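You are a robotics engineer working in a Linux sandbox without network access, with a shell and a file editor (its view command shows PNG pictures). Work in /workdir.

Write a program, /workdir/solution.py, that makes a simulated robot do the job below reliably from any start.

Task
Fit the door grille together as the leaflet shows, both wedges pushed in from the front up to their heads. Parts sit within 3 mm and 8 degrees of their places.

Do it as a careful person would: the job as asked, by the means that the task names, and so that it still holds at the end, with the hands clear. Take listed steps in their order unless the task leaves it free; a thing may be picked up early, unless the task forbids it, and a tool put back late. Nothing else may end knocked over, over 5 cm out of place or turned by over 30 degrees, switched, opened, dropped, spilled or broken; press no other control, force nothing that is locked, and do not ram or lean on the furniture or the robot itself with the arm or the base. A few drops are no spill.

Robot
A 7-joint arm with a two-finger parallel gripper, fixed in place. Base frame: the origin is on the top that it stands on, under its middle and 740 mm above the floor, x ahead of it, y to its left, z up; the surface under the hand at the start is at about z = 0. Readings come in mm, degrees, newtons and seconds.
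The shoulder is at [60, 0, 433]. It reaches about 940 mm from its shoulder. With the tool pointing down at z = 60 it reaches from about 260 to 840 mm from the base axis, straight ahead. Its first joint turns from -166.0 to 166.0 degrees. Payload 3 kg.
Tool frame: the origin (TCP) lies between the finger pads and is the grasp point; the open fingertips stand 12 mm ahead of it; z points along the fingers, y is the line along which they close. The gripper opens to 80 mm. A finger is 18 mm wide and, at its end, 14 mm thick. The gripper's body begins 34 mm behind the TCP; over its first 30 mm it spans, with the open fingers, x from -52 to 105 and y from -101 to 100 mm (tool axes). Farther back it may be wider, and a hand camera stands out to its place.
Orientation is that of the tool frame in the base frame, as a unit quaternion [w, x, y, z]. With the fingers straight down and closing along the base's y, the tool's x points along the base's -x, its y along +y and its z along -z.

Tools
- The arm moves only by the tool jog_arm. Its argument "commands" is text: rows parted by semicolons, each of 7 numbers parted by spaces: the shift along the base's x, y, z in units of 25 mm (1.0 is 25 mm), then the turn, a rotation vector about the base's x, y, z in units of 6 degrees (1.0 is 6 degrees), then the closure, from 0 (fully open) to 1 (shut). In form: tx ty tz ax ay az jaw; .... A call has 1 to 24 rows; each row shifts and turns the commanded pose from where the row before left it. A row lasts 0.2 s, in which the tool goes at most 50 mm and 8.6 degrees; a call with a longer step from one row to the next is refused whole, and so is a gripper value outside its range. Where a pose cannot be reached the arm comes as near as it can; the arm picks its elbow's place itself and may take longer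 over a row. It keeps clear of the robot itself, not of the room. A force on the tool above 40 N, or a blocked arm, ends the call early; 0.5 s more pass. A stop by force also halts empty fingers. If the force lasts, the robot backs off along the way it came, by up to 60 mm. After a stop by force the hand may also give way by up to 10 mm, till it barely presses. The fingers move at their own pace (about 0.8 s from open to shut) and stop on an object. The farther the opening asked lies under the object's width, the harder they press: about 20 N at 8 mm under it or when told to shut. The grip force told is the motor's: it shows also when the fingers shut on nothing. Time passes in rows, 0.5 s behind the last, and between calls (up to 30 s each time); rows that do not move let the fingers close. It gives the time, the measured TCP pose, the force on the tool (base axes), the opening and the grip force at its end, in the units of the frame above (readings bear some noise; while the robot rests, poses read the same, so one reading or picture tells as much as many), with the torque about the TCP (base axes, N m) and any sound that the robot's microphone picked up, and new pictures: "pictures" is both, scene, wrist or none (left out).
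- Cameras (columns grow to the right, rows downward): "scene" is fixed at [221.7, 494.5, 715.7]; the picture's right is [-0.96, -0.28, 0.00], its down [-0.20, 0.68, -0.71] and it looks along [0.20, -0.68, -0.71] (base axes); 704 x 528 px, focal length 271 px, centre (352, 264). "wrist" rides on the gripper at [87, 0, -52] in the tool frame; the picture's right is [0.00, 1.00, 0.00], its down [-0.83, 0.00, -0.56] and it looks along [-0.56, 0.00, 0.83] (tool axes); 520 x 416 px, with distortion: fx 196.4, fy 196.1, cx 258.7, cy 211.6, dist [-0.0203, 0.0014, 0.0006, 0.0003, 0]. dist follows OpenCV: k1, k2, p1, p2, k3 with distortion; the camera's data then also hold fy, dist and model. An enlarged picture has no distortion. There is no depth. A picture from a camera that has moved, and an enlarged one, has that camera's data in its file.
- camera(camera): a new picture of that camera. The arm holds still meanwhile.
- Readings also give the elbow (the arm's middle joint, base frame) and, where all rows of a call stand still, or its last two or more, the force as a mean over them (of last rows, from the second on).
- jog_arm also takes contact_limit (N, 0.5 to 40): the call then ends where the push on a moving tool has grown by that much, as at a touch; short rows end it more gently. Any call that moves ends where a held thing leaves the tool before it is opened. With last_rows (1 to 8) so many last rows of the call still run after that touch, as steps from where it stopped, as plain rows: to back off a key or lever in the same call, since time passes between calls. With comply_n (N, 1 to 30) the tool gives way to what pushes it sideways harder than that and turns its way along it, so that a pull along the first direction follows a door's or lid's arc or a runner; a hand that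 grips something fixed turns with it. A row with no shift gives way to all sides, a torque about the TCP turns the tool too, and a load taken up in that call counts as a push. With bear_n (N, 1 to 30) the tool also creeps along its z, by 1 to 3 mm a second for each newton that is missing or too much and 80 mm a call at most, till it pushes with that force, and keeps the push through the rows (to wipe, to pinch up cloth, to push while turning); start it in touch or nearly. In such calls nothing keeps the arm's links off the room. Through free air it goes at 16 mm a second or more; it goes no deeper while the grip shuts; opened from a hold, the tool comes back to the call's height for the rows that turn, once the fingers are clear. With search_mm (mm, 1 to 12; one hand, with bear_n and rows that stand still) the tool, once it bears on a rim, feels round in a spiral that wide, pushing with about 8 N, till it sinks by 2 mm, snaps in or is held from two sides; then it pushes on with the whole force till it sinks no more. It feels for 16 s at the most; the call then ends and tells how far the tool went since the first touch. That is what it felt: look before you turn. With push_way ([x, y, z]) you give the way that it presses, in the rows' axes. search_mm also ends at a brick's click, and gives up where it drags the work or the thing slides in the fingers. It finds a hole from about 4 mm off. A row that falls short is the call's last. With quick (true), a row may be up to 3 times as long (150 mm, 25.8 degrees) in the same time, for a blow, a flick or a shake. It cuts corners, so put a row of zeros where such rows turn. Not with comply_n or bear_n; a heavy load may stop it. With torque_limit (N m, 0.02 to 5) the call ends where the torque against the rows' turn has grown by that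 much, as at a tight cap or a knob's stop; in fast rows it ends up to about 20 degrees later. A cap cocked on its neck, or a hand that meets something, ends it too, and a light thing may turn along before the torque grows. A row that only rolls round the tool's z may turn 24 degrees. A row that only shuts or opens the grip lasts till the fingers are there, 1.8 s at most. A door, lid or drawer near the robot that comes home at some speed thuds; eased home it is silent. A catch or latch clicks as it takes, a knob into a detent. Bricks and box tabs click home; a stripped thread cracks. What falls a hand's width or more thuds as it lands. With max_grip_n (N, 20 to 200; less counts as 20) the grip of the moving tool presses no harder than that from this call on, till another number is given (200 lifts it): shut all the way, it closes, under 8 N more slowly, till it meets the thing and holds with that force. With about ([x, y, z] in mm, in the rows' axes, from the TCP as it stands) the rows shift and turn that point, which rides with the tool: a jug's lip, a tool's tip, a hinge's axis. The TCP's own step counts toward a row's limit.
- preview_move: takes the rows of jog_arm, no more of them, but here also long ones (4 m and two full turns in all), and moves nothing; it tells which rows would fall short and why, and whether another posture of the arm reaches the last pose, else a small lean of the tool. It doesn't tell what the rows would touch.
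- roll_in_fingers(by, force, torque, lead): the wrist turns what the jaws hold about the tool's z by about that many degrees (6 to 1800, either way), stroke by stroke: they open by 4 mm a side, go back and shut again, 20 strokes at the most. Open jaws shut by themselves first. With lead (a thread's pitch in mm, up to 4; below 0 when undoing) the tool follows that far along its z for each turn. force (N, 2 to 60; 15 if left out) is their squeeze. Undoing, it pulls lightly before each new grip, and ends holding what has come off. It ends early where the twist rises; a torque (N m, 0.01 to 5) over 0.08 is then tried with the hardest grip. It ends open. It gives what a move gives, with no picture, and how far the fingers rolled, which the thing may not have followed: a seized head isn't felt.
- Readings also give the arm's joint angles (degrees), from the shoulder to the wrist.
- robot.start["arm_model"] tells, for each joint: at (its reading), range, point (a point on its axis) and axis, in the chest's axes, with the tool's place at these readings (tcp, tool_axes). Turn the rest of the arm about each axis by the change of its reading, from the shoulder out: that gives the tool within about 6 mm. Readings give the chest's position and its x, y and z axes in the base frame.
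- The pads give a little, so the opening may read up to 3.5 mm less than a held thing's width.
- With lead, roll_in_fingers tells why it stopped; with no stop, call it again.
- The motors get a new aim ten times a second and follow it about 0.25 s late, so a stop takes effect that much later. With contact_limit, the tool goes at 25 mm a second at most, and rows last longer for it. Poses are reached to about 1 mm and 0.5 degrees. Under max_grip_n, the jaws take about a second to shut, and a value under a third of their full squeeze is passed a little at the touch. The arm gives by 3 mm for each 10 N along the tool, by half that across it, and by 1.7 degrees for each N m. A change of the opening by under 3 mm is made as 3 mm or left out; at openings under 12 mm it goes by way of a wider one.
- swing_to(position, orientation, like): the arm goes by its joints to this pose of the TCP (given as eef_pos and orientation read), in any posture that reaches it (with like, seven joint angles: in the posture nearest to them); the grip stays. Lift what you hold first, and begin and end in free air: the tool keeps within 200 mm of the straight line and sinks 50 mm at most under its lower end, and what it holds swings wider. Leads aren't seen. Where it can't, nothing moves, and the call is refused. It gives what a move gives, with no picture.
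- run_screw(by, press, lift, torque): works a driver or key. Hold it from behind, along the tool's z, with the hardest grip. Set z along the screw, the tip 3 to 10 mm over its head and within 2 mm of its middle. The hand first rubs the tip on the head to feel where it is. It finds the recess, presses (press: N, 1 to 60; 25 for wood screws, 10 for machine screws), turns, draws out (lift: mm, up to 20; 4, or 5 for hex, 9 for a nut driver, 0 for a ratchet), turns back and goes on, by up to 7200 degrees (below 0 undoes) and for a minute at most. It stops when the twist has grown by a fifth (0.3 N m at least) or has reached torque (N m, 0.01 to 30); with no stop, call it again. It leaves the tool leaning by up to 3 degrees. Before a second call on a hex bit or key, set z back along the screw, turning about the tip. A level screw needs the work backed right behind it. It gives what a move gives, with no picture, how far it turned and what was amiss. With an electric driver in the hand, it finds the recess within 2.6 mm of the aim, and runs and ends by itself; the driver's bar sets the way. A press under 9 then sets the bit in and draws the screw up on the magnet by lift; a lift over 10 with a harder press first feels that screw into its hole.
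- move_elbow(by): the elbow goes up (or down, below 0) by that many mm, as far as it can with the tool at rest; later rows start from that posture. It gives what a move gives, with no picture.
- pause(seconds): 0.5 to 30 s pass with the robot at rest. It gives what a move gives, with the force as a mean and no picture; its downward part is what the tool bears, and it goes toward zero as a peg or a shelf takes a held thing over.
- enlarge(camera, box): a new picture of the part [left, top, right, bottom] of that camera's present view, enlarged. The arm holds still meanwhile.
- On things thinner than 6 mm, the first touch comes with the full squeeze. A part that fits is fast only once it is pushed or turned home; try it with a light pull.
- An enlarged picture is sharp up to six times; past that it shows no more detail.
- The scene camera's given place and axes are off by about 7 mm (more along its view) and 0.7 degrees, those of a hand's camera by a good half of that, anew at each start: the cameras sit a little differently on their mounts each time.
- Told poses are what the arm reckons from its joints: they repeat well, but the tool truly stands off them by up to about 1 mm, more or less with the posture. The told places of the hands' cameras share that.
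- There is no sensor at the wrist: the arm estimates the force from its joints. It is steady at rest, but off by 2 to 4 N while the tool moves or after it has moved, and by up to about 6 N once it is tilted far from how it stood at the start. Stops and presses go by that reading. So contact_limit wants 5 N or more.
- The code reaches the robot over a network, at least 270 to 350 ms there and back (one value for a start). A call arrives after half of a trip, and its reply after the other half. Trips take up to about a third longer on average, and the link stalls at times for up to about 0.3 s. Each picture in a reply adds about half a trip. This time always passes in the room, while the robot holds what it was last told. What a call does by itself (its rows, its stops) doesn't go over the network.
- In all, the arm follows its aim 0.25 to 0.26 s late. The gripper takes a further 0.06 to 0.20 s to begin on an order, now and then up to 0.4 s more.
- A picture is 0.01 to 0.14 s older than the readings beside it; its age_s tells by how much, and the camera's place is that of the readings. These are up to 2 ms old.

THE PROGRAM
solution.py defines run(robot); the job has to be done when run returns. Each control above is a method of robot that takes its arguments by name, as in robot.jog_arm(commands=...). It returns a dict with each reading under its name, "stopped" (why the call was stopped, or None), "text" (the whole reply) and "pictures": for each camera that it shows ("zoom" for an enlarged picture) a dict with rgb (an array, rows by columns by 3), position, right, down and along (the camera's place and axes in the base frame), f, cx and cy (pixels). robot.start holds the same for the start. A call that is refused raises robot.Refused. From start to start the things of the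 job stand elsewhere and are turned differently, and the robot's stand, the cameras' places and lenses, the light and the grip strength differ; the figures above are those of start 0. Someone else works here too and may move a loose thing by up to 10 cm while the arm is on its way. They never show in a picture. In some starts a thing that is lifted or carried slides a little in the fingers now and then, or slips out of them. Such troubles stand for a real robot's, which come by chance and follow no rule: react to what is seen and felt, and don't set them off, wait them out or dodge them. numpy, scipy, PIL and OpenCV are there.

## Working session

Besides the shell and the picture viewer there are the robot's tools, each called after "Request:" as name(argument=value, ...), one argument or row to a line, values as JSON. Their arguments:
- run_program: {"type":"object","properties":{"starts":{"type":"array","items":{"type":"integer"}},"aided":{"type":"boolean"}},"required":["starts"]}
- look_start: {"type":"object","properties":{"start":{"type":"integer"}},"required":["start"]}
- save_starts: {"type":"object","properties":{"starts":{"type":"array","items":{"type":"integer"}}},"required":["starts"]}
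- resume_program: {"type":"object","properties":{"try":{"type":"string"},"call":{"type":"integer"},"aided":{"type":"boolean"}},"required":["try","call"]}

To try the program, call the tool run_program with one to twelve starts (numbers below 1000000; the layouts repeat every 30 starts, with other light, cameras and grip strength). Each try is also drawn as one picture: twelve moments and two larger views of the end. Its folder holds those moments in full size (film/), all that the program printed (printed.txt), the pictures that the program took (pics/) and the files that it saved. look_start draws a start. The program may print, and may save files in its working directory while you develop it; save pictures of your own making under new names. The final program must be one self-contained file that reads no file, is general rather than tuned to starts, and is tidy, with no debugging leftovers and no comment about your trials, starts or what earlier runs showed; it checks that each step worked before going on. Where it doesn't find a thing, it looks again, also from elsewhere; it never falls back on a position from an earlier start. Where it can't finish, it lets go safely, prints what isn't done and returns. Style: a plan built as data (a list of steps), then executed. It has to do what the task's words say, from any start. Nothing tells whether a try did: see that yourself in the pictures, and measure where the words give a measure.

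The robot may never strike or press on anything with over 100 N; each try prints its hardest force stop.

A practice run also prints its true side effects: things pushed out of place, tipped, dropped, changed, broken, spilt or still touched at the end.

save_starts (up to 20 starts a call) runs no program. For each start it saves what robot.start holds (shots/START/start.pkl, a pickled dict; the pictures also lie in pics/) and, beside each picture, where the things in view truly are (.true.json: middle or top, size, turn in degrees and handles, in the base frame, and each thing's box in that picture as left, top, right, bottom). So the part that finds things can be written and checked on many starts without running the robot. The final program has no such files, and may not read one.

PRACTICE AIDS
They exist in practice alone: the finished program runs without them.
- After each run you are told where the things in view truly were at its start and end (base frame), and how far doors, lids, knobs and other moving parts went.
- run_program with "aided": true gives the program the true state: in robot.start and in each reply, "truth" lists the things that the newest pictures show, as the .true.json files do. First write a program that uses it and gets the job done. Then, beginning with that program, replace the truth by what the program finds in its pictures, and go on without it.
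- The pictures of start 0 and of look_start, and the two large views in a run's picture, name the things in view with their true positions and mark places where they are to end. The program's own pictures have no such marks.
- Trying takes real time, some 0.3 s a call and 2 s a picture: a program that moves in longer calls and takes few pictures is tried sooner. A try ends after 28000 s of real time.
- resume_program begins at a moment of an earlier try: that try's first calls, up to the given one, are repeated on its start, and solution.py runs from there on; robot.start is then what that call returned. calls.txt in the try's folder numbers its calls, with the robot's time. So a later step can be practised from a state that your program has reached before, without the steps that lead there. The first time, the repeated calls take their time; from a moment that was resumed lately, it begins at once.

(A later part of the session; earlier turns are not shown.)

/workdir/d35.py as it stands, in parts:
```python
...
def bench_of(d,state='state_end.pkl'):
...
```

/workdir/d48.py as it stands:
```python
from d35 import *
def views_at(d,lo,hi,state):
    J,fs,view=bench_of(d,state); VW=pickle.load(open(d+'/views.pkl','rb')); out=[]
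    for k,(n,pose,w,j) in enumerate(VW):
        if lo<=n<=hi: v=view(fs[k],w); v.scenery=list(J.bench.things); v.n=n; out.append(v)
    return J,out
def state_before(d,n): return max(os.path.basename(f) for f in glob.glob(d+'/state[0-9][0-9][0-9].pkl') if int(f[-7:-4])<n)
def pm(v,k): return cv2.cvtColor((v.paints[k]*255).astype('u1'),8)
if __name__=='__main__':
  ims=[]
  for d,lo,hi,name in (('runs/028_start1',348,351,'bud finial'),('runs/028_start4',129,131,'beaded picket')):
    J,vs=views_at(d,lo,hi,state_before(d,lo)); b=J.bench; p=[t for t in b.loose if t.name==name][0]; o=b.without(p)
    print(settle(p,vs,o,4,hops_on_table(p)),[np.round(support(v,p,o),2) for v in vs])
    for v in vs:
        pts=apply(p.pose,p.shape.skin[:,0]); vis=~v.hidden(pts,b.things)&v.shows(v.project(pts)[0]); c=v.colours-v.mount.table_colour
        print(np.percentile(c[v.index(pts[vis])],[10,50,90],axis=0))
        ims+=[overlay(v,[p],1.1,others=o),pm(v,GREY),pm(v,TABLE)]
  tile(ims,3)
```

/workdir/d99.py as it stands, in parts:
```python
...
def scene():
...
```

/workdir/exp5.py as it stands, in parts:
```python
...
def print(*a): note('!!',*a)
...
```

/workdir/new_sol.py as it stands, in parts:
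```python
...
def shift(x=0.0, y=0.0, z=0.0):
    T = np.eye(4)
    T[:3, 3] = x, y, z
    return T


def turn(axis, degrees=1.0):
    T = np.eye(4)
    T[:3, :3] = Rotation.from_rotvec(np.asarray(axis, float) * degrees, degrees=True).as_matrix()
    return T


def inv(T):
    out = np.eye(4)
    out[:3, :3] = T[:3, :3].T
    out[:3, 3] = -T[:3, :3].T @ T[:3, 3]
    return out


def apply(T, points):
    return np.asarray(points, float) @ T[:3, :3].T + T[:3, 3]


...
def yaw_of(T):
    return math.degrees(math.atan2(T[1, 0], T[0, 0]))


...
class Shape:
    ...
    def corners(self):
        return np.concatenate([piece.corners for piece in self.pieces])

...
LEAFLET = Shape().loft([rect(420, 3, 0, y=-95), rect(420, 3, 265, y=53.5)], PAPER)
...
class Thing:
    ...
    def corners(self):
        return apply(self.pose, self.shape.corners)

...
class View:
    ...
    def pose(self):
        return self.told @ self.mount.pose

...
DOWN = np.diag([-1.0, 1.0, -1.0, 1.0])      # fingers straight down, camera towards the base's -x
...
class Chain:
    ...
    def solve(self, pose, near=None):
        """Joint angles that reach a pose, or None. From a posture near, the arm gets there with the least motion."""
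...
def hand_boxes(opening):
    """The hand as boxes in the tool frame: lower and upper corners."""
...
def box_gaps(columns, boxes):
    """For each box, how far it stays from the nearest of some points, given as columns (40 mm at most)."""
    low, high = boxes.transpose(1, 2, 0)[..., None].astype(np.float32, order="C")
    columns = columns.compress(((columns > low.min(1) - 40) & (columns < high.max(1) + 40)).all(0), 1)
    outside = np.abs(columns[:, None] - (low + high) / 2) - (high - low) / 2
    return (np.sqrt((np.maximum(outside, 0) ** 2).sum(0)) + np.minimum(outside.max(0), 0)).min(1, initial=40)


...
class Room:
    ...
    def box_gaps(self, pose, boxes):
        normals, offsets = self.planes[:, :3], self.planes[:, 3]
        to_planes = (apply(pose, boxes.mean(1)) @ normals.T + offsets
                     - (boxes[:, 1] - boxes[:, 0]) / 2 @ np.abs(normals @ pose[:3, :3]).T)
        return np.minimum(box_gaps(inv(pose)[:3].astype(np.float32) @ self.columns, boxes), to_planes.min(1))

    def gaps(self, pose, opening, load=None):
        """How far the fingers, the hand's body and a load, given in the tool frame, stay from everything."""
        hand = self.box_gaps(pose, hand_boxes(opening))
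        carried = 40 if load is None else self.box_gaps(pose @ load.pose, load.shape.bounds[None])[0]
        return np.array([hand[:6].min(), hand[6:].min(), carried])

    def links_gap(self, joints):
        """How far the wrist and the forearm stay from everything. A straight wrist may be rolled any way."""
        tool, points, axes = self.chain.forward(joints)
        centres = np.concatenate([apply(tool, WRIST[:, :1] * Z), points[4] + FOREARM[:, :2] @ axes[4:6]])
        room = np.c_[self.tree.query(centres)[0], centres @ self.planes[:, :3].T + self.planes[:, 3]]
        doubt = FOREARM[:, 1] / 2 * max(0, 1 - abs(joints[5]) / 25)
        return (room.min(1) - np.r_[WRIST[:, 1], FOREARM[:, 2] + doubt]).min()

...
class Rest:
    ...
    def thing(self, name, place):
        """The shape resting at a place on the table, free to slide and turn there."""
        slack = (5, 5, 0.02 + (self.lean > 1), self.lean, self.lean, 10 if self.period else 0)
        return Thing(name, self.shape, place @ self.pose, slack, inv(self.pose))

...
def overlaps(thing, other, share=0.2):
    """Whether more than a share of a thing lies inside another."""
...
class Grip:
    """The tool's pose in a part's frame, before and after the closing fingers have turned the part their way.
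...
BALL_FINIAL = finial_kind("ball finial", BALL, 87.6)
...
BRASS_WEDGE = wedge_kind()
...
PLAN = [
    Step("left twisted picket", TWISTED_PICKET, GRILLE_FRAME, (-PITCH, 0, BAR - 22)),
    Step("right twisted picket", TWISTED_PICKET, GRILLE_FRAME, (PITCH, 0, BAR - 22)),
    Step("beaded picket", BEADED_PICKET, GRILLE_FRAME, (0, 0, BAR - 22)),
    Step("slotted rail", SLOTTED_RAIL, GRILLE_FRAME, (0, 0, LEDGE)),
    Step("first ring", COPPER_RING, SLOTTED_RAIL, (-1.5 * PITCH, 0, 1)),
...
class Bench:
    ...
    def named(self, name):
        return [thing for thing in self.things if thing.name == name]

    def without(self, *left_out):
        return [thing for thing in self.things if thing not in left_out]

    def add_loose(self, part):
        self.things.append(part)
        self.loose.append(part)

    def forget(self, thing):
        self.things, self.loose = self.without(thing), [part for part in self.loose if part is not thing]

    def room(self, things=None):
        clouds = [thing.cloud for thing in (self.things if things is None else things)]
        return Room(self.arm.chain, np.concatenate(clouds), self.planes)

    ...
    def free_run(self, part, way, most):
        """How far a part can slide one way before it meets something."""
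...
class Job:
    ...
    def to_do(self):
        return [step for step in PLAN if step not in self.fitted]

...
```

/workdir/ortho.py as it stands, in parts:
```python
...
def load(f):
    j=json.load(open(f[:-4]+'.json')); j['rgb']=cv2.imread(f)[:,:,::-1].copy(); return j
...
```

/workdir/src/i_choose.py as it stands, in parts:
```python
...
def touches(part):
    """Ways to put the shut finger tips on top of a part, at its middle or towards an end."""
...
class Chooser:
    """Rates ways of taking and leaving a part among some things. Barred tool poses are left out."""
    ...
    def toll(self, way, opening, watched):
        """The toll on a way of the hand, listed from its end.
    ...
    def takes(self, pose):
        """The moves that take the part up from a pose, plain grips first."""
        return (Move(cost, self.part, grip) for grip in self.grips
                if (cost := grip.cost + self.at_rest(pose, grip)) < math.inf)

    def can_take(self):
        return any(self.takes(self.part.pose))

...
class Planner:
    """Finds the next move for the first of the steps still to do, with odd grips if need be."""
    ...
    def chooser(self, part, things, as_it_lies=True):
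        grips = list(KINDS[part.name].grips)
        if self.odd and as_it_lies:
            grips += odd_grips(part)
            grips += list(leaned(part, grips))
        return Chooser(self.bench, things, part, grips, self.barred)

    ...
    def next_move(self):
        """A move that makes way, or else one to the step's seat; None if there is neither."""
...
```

```bash
cd /workdir && export OMP_NUM_THREADS=1 OPENBLAS_NUM_THREADS=1 && cat ortho.py | grep -n "def tile" -A12; cat > d101.py <<'E'
from d99 import *
def scene2(dy=0):
    J,view=scene(); b=J.bench
    lf=b.named('leaflet')[0]; P=pickle.load(open('lf25.pkl','rb')); m=apply(P,LEAFLET.middle)
    lf.pose=shift(*P[:2,3])@turn(Z,yaw_of(P))@shift(0,dy)
    back=b.base[:3,1]; b.planes=[(0,0,1,0),np.r_[-back,(lf.corners@back).max()+20]]
    p=BALL_FINIAL.fallen[0].thing('ball finial',np.eye(4)); p.pose=pickle.load(open('p25.pkl','rb')); b.add_loose(p)
    return J,p,lf
if __name__=='__main__':
  for dy in (2,0,-2,-4):
    J,p,lf=scene2(dy); b=J.bench; L=inv(b.base); t=time.process_time()
    print('dy',dy,apply(inv(lf.pose),p.corners).max(0))
    for odd in (False,True):
        m=Planner(b,J.to_do(),[],odd).next_move(); print(m and (m.cost,m.part.name,m.grip.width,m.laid and apply(L,m.laid.middle)),time.process_time()-t)
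    print([(a,int(b.free_run(p,apply(b.base@turn(Z,a),X)-b.base[:3,3],220))) for a in range(0,360,30)])
    ch=Chooser(b,b.without(p),p,touches(p),[]); tk=list(ch.takes(p.pose)); print(len(tk))
    for x in tk:
        T=L@p.pose@x.grip.pose; print('  ',round(x.cost),T[:3,2].round(2),T[:3,0].round(2),apply(T,12*Z)-apply(L,p.middle))
E
python d101.py
```

```text
25:def tile(ims,nc,out='pics/t.png'):
26-    H=max(i.shape[0] for i in ims); W=max(i.shape[1] for i in ims); T=[]
27-    for i in ims:
28-        t=np.zeros((H,W,3),'u1'); t[:i.shape[0],:i.shape[1]]=i; T.append(t)
29-    while len(T)%nc: T.append(np.zeros((H,W,3),'u1'))
30-    cv2.imwrite(out,np.vstack([np.hstack(T[i:i+nc]) for i in range(0,len(T),nc)]))
dy 2 [-95.7 -94.8  21.9]
None 1.416595229
(np.float64(37.33510204354373), 'ball finial', 0, array([-211.7,   80.2,   10.4])) 19.617522854
[(0, 220), (30, 12), (60, 6), (90, 0), (120, 0), (150, 6), (180, 30), (210, 138), (240, 204), (270, 84), (300, 96), (330, 174)]
3
   11 [-0.  -0.2 -1. ] [-0.  -1.   0.2] [-0.  -8.8 13.3]
   9 [ 0.1 -0.2 -1. ] [ 0.2 -0.9  0.2] [ 2.3 -8.5 13.3]
   12 [ 0.1 -0.2 -1. ] [ 0.5 -0.8  0.2] [ 4.4 -7.6 13.3]
dy 0 [-95.7 -92.8  21.9]
None 1.2832446500000003
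(np.float64(38.68812204421279), 'ball finial', 0, array([-211.7,   80.2,   10.4])) 21.206360284
[(0, 220), (30, 6), (60, 0), (90, 0), (120, 0), (150, 0), (180, 18), (210, 138), (240, 204), (270, 84), (300, 96), (330, 174)]
1
   11 [-0.  -0.2 -1. ] [-0.  -1.   0.2] [-0.  -8.8 13.3]
dy -2 [-95.7 -90.8  21.9]
None 1.2872704099999979
None 10.733593237000001
[(0, 220), (30, 0), (60, 0), (90, 0), (120, 0), (150, 0), (180, 6), (210, 138), (240, 204), (270, 84), (300, 96), (330, 174)]
0
dy -4 [-95.7 -88.8  21.9]
None 1.2054442000000023
None 10.315062157
[(0, 220), (30, 0), (60, 0), (90, 0), (120, 0), (150, 0), (180, 0), (210, 138), (240, 204), (270, 84), (300, 96), (330, 174)]
0
```

```bash
cd /workdir && export OMP_NUM_THREADS=1 OPENBLAS_NUM_THREADS=1 && nproc && cat > d102.py <<'E'
from d101 import *
J,p,lf=scene2(-2); b=J.bench; L=inv(b.base); room=b.room(b.without(p))
for g in touches(p):
    tool=p.pose@g.pose; T=L@tool
    if T[1,0]<-0.5 and abs(T[2,0])<0.45:
        j=room.chain.solve(tool)
        print(T[:3,2].round(2),T[:3,0].round(2),room.box_gaps(tool,hand_boxes(0)).round(0)[[0,3,6,7,8,9,10,11,12]],room.gaps(tool@shift(z=-55),0)[:2], None if j is None else (j.round(0),round(room.links_gap(j))), room.toll([tool@shift(z=-55),tool],0))
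E
python d102.py
```

```text
1
[-0.  0. -1.] [-0.5 -0.9  0. ] [ 15.  22. -11. -11.   8.  33.  38.  40.   9.] [35.3  5.1] (array([-69.,  49.,  -0., 112.,  -0.,  19.,  96.]), -33) inf
[-0.1 -0.2 -1. ] [-0.5 -0.8  0.2] [ 21.  22. -12. -12.   1.  35.  40.  40.  -1.] [33.  -5.5] (array([-79.,  50.,   9., 112.,  16.,  19.,  77.]), 2) inf
[ 0.1  0.2 -1. ] [-0.5 -0.8 -0.2] [10. 18. -7. -3. 13. 36. 35. 40. 23.] [38.7 18.1] None inf
[-0.2 -0.3 -0.9] [-0.5 -0.8  0.4] [ 18.  22. -22. -18.  -8.  40.  40.  40. -11.] [ 26.1 -13.5] (array([-85.,  51.,  13., 110.,  31.,  23.,  60.]), 6) inf
[ 0.2  0.3 -0.9] [-0.5 -0.8 -0.4] [10. 19. -1.  7. 23. 21. 35. 40. 17.] [40.   7.6] None inf
[-0.  0. -1.] [-0.3 -1.   0. ] [17. 22.  2.  6.  2. 18. 30. 40. 29.] [37.3 11.6] (array([-69.,  49.,  -0., 112.,  -0.,  19.,  81.]), -33) inf
[-0.1 -0.2 -1. ] [-0.3 -0.9  0.2] [22. 22.  1. -0. -2. 25. 37. 40. 14.] [34.7  9.3] (array([-77.,  50.,   7., 110.,  15.,  24.,  63.]), 16) inf
[ 0.1  0.2 -1. ] [-0.3 -0.9 -0.2] [ 9. 16.  5. 13. 12. 14. 22. 27. 39.] [40.   3.3] (array([-60.,  50.,  -9., 112., -16.,  18., 100.]), -52) inf
[-0.1 -0.4 -0.9] [-0.2 -0.9  0.4] [ 21.  22.  -8. -13.  -8.  37.  40.  40.  -6.] [26.2 -9.1] (array([-82.,  51.,  10., 107.,  27.,  31.,  51.]), 1) inf
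[ 0.1  0.4 -0.9] [-0.2 -0.9 -0.4] [10. 16.  7. 18. 25.  9. 13. 16. 32.] [40.  -1.3] None inf
[-0.  0. -1.] [-0. -1. -0.] [20. 22.  8. 15.  4. 18. 30. 39. 40.] [40.   4.5] (array([-69.,  49.,  -0., 112.,  -0.,  19.,  66.]), -33) inf
[-0.  -0.2 -1. ] [-0.  -1.   0.2] [22. 22.  8.  9.  0. 26. 38. 40. 27.] [37.4 11. ] (array([-76.,  50.,   6., 109.,  13.,  28.,  51.]), 20) inf
[ 0.   0.2 -1. ] [-0.  -1.  -0.2] [11. 15. 11. 21. 14. 14. 23. 26. 40.] [40.   0.8] (array([-58.,  50., -11., 114., -14.,  13.,  84.]), -58) inf
[-0.  -0.4 -0.9] [-0.  -0.9  0.4] [ 22.  22.   0.   3. -11.  37.  40.  40.  11.] [28.4 -5.8] (array([-79.,  52.,   7., 104.,  22.,  38.,  42.]), -2) inf
[ 0.   0.4 -0.9] [-0.  -0.9 -0.4] [12. 16. 21. 35. 28.  4. 11. 14. 40.] [ 40.  -11.9] (array([-47.,  52., -21., 115., -27.,  11., 102.]), -66) inf
[-0.  0. -1.] [ 0.3 -1.  -0. ] [22. 21. 19. 24.  5. 17. 29. 40. 40.] [40.   6.8] (array([-69.,  49.,  -0., 112.,  -0.,  19.,  51.]), -33) inf
[ 0.1 -0.2 -1. ] [ 0.2 -0.9  0.2] [22. 22. 17. 17.  0. 24. 36. 40. 33.] [37.6 12. ] (array([-74.,  50.,   4., 107.,  11.,  31.,  39.]), 19) inf
[-0.1  0.2 -1. ] [ 0.2 -0.9 -0.2] [14. 13. 23. 32. 16. 13. 22. 27. 40.] [40.   3.2] (array([-58.,  50., -11., 115., -11.,   9.,  66.]), -67) inf
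[ 0.1 -0.4 -0.9] [ 0.2 -0.9  0.4] [ 22.  22.  10.   5. -10.  36.  40.  40.  14.] [28.7 -5.5] (array([-77.,  53.,   5., 100.,  17.,  44.,  33.]), -2) inf
[-0.1  0.4 -0.9] [ 0.2 -0.9 -0.4] [15. 14. 32. 40. 30.  7. 11. 17. 39.] [ 40.  -11.4] (array([-41.,  54., -25., 118.,  -4.,   1.,  70.]), -89) inf
[-0.  0. -1.] [ 0.5 -0.9 -0. ] [22. 18.  1.  5.  4. 23. 33. 40. 28.] [37.6 21. ] (array([-69.,  49.,  -0., 112.,  -0.,  19.,  36.]), -33) inf
[ 0.1 -0.2 -1. ] [ 0.5 -0.8  0.2] [22. 22. -0.  1. -2. 30. 40. 40. 15.] [35.   9.5] (array([-73.,  50.,   3., 106.,   8.,  34.,  27.]), 20) inf
[-0.1  0.2 -1. ] [ 0.5 -0.8 -0.2] [15. 10.  1. 11. 13. 24. 28. 34. 40.] [40.  10.9] (array([-59.,  50.,  -9., 117.,  -6.,   5.,  46.]), -74) inf
[ 0.2 -0.3 -0.9] [ 0.5 -0.8  0.4] [ 22.  21.  -7. -10. -11.  40.  40.  40.  -1.] [26.6 -5. ] (array([-75.,  54.,   3.,  97.,  12.,  48.,  23.]), 0) inf
[-0.2  0.3 -0.9] [ 0.5 -0.8 -0.4] [16. 11.  9. 24. 26. 14. 21. 25. 29.] [40.  -5.1] (array([-45.,  54., -20., 120.,   8.,  -6.,  42.]), -77) inf
[-0.  0. -1.] [ 0.7 -0.7 -0. ] [ 22.  15. -11.  -5.   3.  37.  40.  40.  15.] [35.7  6.7] (array([-69.,  49.,  -0., 112.,  -0.,  19.,  21.]), -33) inf
[ 0.1 -0.1 -1. ] [ 0.7 -0.7  0.2] [ 22.  21. -14.  -8.  -1.  40.  40.  40.   4.] [33.4 -2.3] (array([-71.,  51.,   2., 105.,   5.,  36.,  16.]), 19) inf
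[-0.1  0.1 -1. ] [ 0.7 -0.7 -0.2] [17. 10. -8. -2. 12. 39. 40. 40. 27.] [39.1 13.6] (array([-63.,  50.,  -6., 117.,  -3.,   2.,  27.]), -80) inf
[ 0.3 -0.3 -0.9] [ 0.7 -0.7  0.4] [ 22.  18. -18. -18.  -9.  40.  40.  40. -12.] [ 26.1 -13.2] (array([-73.,  54.,   2.,  95.,   7.,  51.,  14.]), 4) inf
[-0.3  0.3 -0.9] [ 0.7 -0.7 -0.4] [17. 11. -4.  4. 23. 26. 38. 39.  9.] [40.   0.3] (array([-54.,  52., -11., 121.,  10., -12.,  20.]), -66) inf
[-0.  0. -1.] [ 0.9 -0.5 -0. ] [ 22.  15. -17. -14.   6.  40.  40.  40.   4.] [35.1 -3.2] (array([-69.,  49.,  -0., 112.,  -0.,  19.,   6.]), -33) inf
[-0.  0. -1.] [-0.7 -0.7  0. ] [ 14.  22. -20. -14.   8.  40.  40.  40.  -1.] [34.7 -6.7] None inf
[-0.1 -0.1 -1. ] [-0.7 -0.7  0.2] [ 18.  22. -21. -17.   2.  40.  40.  40.  -5.] [ 33.  -10.6] (array([-80.,  50.,  10., 114.,  15.,  14.,  92.]), -16) inf
[ 0.1  0.1 -1. ] [-0.7 -0.7 -0.2] [ 10.  22. -20. -11.  16.  37.  40.  40.   7.] [37.5 -0.9] None inf
[-0.3 -0.3 -0.9] [-0.7 -0.7  0.4] [ 16.  22. -22. -21.  -2.  40.  40.  40. -15.] [ 27.1 -20.1] (array([-89.,  51.,  19., 114.,  30.,  14.,  73.]), 13) inf
[ 0.3  0.3 -0.9] [-0.7 -0.7 -0.4] [ 10.  22. -14.  -9.  25.  26.  38.  40.   9.] [40.  -1.4] None inf
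```

```bash
cd /workdir && export OMP_NUM_THREADS=1 OPENBLAS_NUM_THREADS=1 && ls -d runs/04*/state_end.pkl | tr '\n' ' '; cat > d103.py <<'E'
from d48 import *
np.set_printoptions(precision=1,suppress=True,linewidth=200)
RUNS={}
for f in sorted(glob.glob('runs/04*/state_end.pkl')):
    W=pickle.load(open(f,'rb'))
    if len(W['fitted'])==14: RUNS[int(f.split('start')[1].split('/')[0])%30]=os.path.dirname(f)
def case(seed):
    rng=np.random.default_rng(seed); lay=sorted(RUNS)[seed%len(RUNS)]
    J,fs,view=bench_of(RUNS[lay]); b=J.bench; J.barred=[]
    k=[12,12,12,13,10,6,7,2,11][rng.integers(9)]
    for s in PLAN[k:]: b.forget(J.fitted.pop(s))
    kind=PLAN[k].kind; lf=b.named('leaflet')[0]
    rest=kind.fallen[rng.integers(2) if kind is BRASS_WEDGE else 0]
    for _ in range(50):
        p=rest.thing(kind.name,turn(Z,rng.uniform(0,360)))
        y=-95-p.corners[:,1].max()+rng.uniform(-3,4)
        p=rest.thing(kind.name,shift(*lf.pose[:2,3])@turn(Z,yaw_of(lf.pose))@shift(rng.uniform(-200,200),y)@p.pose@inv(rest.pose))
        if not any(overlaps(p,o,0.01) for o in b.without(lf)): break
    b.add_loose(p); return J,p,lay
if __name__=='__main__':
  print(sorted(RUNS)); out=[]
  for seed in range(int(sys.argv[1]),int(sys.argv[2])):
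    J,p,lay=case(seed); b=J.bench; t=time.process_time(); L=inv(b.base)
    P=Planner(b,J.to_do(),[],True)
    a=Planner(b,J.to_do(),[],False).chooser(p,b.things).can_take(); c=a or P.chooser(p,b.things).can_take()
    n=-1 if c else len(list(Chooser(b,b.without(p),p,touches(p),[]).takes(p.pose)))
    print(seed,lay,p.name,apply(L,p.middle)[:2],round(np.linalg.norm(p.middle)),'plain' if a else 'odd' if c else f'touches {n}',round(time.process_time()-t,1),flush=True)
E
timeout 200 python d103.py 0 60
```

```text
runs/040_start35/state_end.pkl runs/040_start38/state_end.pkl runs/040_start42/state_end.pkl runs/040_start44/state_end.pkl runs/040_start45/state_end.pkl runs/040_start46/state_end.pkl runs/041_start30/state_end.pkl runs/041_start44/state_end.pkl runs/041_start47/state_end.pkl runs/041_start48/state_end.pkl runs/041_start49/state_end.pkl runs/041_start73/state_end.pkl runs/042_start49/state_end.pkl runs/043_start49/state_end.pkl runs/044_start49/state_end.pkl runs/045_start44/state_end.pkl runs/048_start31/state_end.pkl runs/048_start33/state_end.pkl runs/048_start68/state_end.pkl runs/048_start72/state_end.pkl runs/048_start74/state_end.pkl runs/048_start79/state_end.pkl [0, 1, 3, 5, 8, 12, 13, 14, 15, 16, 17, 18, 19]
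0 0 beaded picket [-230.4  173.7] 711 touches 71 2.0
1 1 brass wedge [202.1 176.9] 301 odd 0.7
2 3 beaded picket [-201.2   95.4] 674 plain 0.1
3 5 beaded picket [ 24.6 108.2] 517 plain 0.1
4 8 copper ring [-28.   66.7] 546 touches 0 0.7
5 12 copper ring [ 56.4 133. ] 390 touches 0 0.6
6 13 brass wedge [-139.7   95.2] 613 touches 0 2.4
7 14 ball finial [-96.3 193.8] 617 odd 1.0
8 15 copper ring [ 10.  136.1] 468 touches 0 0.7
9 16 bud finial [219.7 173.5] 414 plain 0.1
10 17 copper ring [-111.5  139.6] 651 touches 0 0.6
11 18 ball finial [-113.2  111.7] 641 odd 1.3
12 19 copper ring [-63.4 177.4] 628 odd 0.3
13 0 ball finial [-196.   172.9] 677 odd 1.2
14 1 ball finial [167.  189.7] 338 odd 1.0
15 3 ball finial [-226.2  149.7] 705 odd 1.1
16 5 brass wedge [-67.  166.6] 626 odd 1.0
17 8 copper ring [84.6 89.9] 458 touches 0 0.6
18 12 ball finial [-21.3 108.2] 456 touches 0 3.5
19 13 copper ring [-264.5  111.1] 739 odd 0.3
20 14 ball finial [ 22.2 197.9] 512 odd 1.0
21 15 ball finial [-270.   131.8] 744 odd 0.8
22 16 copper ring [171.5 160.9] 435 touches 1 0.7
23 17 ball finial [-124.5  128.3] 658 touches 4 3.5
24 18 bud finial [ 73.6 152.7] 502 touches 0 3.3
25 19 brass wedge [ 12.  173.6] 563 odd 1.8
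26 0 beaded picket [-16.  102.5] 489 plain 0.1
27 1 ball finial [-47.6 191.5] 539 odd 1.0
28 3 copper ring [-232.   155.9] 712 odd 0.2
29 5 ball finial [-99.6 187.1] 664 odd 1.0
30 8 ball finial [173.1 104.4] 396 odd 1.0
31 12 brass wedge [129.9 146.6] 328 odd 1.2
32 13 beaded picket [35.8 85.3] 437 touches 1 0.9
33 14 beaded picket [-84.7 175. ] 599 odd 0.4
34 15 ball finial [-44.9 134.5] 522 touches 1 3.8
35 16 ball finial [281.9 201.8] 404 odd 0.9
36 17 bud finial [-11.  155.1] 571 touches 0 3.0
37 18 ball finial [152.7 159.8] 448 odd 1.0
38 19 ball finial [118.8 179.3] 485 odd 1.2
39 0 ball finial [-178.3  176.2] 661 odd 0.9
40 1 copper ring [-152.8  201.4] 643 plain 0.0
41 3 copper ring [ 84.2 188.3] 412 touches 5 0.5
42 5 ball finial [ 73.1 179. ] 519 odd 1.5
43 8 brass wedge [271.8 114. ] 336 odd 0.8
44 12 copper ring [323.6 191. ] 220 touches 0 0.4
45 13 ball finial [35.  83.7] 438 touches 0 3.7
46 14 brass wedge [ 62.2 192.4] 475 odd 0.7
47 15 ball finial [-263.9  129.2] 738 odd 1.0
48 16 ball finial [187.1 166. ] 428 odd 1.6
49 17 ball finial [ 77.3 158.3] 501 odd 2.6
50 18 beaded picket [270.  135.9] 354 plain 0.1
51 19 bud finial [-46.1 178.6] 614 odd 1.2
52 0 ball finial [-298.3  176.1] 779 odd 0.8
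53 1 copper ring [196.2 185.5] 310 touches 7 0.7
54 3 ball finial [-15.8 182.9] 506 odd 1.1
55 5 ball finial [-113.8  174. ] 670 odd 2.2
56 8 bud finial [223.1 125.2] 375 odd 1.1
57 12 ball finial [ 76.  144.3] 376 touches 0 3.3
58 13 brass wedge [-204.9  108.9] 679 touches 1 2.2
59 14 beaded picket [-34.7 131.4] 537 odd 0.5
```

```bash
cd /workdir && export OMP_NUM_THREADS=1 OPENBLAS_NUM_THREADS=1 && cat > d104.py <<'E'
from d103 import *
def rt(part,n,rng):
    pts=apply(part.pose,part.shape.skin[:,0]); nz=part.shape.skin[:,1]@part.pose[2,:3]
    tops=pts[(nz>0.85)]; tops=tops[[p[2]>pts[np.linalg.norm((pts-p)[:,:2],axis=1)<7,2].max()-2 for p in tops]]
    for _ in range(n):
        yaw,tilt,lean=rng.uniform(-1,1,3)*(180,65,25)
        tool=shift(*tops[rng.integers(len(tops))])@turn(Z,yaw)@turn(X,lean)@turn(Y,tilt)@DOWN@shift(9*np.sign(tilt),0,-12)
        g=Grip(inv(part.pose)@tool,inv(part.pose)@tool,0,2+abs(tilt)/20+abs(lean)/10,0); g.par=(yaw,tilt,lean); yield g
if __name__=='__main__':
  for seed in (4,5,6,8,10,17,18,22,24,32,34,36,45,57,58):
    J,p,lay=case(seed); b=J.bench; t=time.process_time(); L=inv(b.base)
    tk=sorted(Chooser(b,b.without(p),p,rt(p,4000,np.random.default_rng(0)),[]).takes(p.pose),key=lambda m:m.cost)
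    print(seed,lay,p.name,apply(L,p.middle)[:2],len(tk),round(time.process_time()-t,1),flush=True)
    for x in tk[:3]:
        T=L@p.pose@x.grip.pose; print('     ',round(x.cost),np.array(x.grip.par)[1:],T[:3,2].round(2)*10,T[:3,0].round(2)*10,apply(T,12*Z)-apply(L,p.middle))
E
timeout 400 python d104.py
```

```text
4 8 copper ring [-28.   66.7] 0 1.8
5 12 copper ring [ 56.4 133. ] 5 1.5
      12 [ 9. 21.] [-3.6 -1.3 -9.2] [-0.2 -9.9  1.5] [12.  -7.9  5.4]
      17 [ 7.9 14.8] [-1.9 -2.2 -9.6] [ 3.7 -9.2  1.3] [ -9.1 -22.3   5.3]
      18 [14.9 16.1] [-3.3 -1.6 -9.3] [-2.3 -9.4  2.5] [  8.3 -17.7   6.3]
6 13 brass wedge [-139.7   95.2] 4 1.6
      9 [11.7 -7.4] [ 1.8 -1.6 -9.7] [ 2.4 -9.5  2. ] [-15.7 -23.6   3.5]
      9 [  1.5 -16.9] [ 2.7 -1.1 -9.6] [-3.1 -9.5  0.2] [ -7.8 -12.5   2.7]
      9 [ 11.2 -11.5] [ 2.4 -1.4 -9.6] [ 2.1 -9.6  1.9] [ -7.2 -17.6   4.2]
8 15 copper ring [ 10.  136.1] 16 1.8
      7 [20.2  0.1] [-0.7 -3.4 -9.4] [-1.8 -9.2  3.4] [  2.3 -26.6   7.2]
      7 [15.1 -7.6] [ 2.3 -1.8 -9.6] [ 3.8 -8.9  2.6] [ 17.6 -17.6   6.4]
      9 [ 13.4 -18.3] [ 3.8 -0.  -9.2] [ 5.3 -8.2  2.2] [ 19.  -16.9   6.1]
10 17 copper ring [-111.5  139.6] 4 1.9
      12 [  7.6 -20.9] [ 3.8 -0.2 -9.3] [ 2.4 -9.6  1.2] [-10.9  -8.6   5.9]
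      13 [  1.9 -16.2] [ 2.7 -0.8 -9.6] [-1.9 -9.8  0.3] [-19.1  -9.1   3.3]
      14 [55.2  7.8] [ 6.1  5.5 -5.7] [3.1 4.9 8.1] [-16.2   6.4  10.3]
17 8 copper ring [84.6 89.9] 0 1.5
18 12 ball finial [-21.3 108.2] 0 1.6
22 16 copper ring [171.5 160.9] 39 2.5
      4 [-14.1   9.1] [-2.1  2.  -9.6] [ 2.  -9.5 -2.4] [-15.7  10.9   6.9]
      5 [-14.5   8.9] [-2.2  1.9 -9.6] [ 2.5 -9.4 -2.5] [-12.7  14.8   6.3]
      5 [-1.6 18.8] [-3.2  0.7 -9.5] [-1.5 -9.9 -0.3] [19.9 11.1  4.3]
24 18 bud finial [ 73.6 152.7] 12 2.4
      6 [15.6 15.3] [-3.  -2.2 -9.3] [-1.1 -9.6  2.6] [ 15.  -18.1  11.2]
      6 [ 9.5 13.7] [-2.2 -1.9 -9.6] [ 1.4 -9.8  1.6] [ 13.2 -17.2  10.1]
      6 [12.6 -3.1] [ 0.7 -2.1 -9.7] [ 0.9 -9.7  2.2] [ 13.9 -14.5  11.4]
32 13 beaded picket [35.8 85.3] 0 1.4
34 15 ball finial [-44.9 134.5] 22 2.4
      6 [21.4 -6.7] [ 2.4 -2.9 -9.2] [ 3.3 -8.7  3.6] [  8.2 -17.8  13.8]
      7 [ 16.7 -17.1] [ 3.5 -2.  -9.2] [ 1.7 -9.5  2.7] [ 10.7 -20.   12.5]
      7 [15.9 -0.6] [ 0.6 -2.7 -9.6] [ 1.7 -9.5  2.7] [  9.6 -15.1  13.5]
36 17 bud finial [-11.  155.1] 11 2.4
      5 [ 7.5 -2.2] [ 0.7 -1.2 -9.9] [ 2.3 -9.7  1.3] [ 14.8 -15.6  10.6]
      5 [ 9.5 13.7] [-2.1 -1.9 -9.6] [ 1.4 -9.8  1.6] [ 11.8 -19.   10.1]
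      6 [12.6 -3.1] [ 0.8 -2.1 -9.7] [ 0.9 -9.7  2.2] [ 12.9 -16.4  11.4]
45 13 ball finial [35.  83.7] 0 1.7
57 12 ball finial [ 76.  144.3] 15 2.1
      6 [5.1 4.7] [-0.8 -0.9 -9.9] [ -0.  -10.    0.9] [13.9 -8.4  9.7]
      7 [ -3.4 -18.5] [ 2.3  2.3 -9.5] [ 5.8 -8.1 -0.6] [8.7 7.9 9.4]
      11 [ 14. -22.] [ 4.3  0.6 -9. ] [ 5.7 -7.9  2.2] [ 12.7 -10.2  10.6]
58 13 brass wedge [-204.9  108.9] 35 2.2
      4 [  4.5 -13.1] [ 2.2 -0.8 -9.7] [ -0.4 -10.    0.8] [-15.2 -27.    6.7]
      4 [ 0.5 -5.8] [ 1.  -0.2 -9.9] [-1.2 -9.9  0.1] [-13.6 -28.3   6.1]
      4 [ -0.7 -11.8] [ 2.   0.5 -9.8] [ 2.  -9.8 -0.1] [-14.   -1.1   6.1]
```

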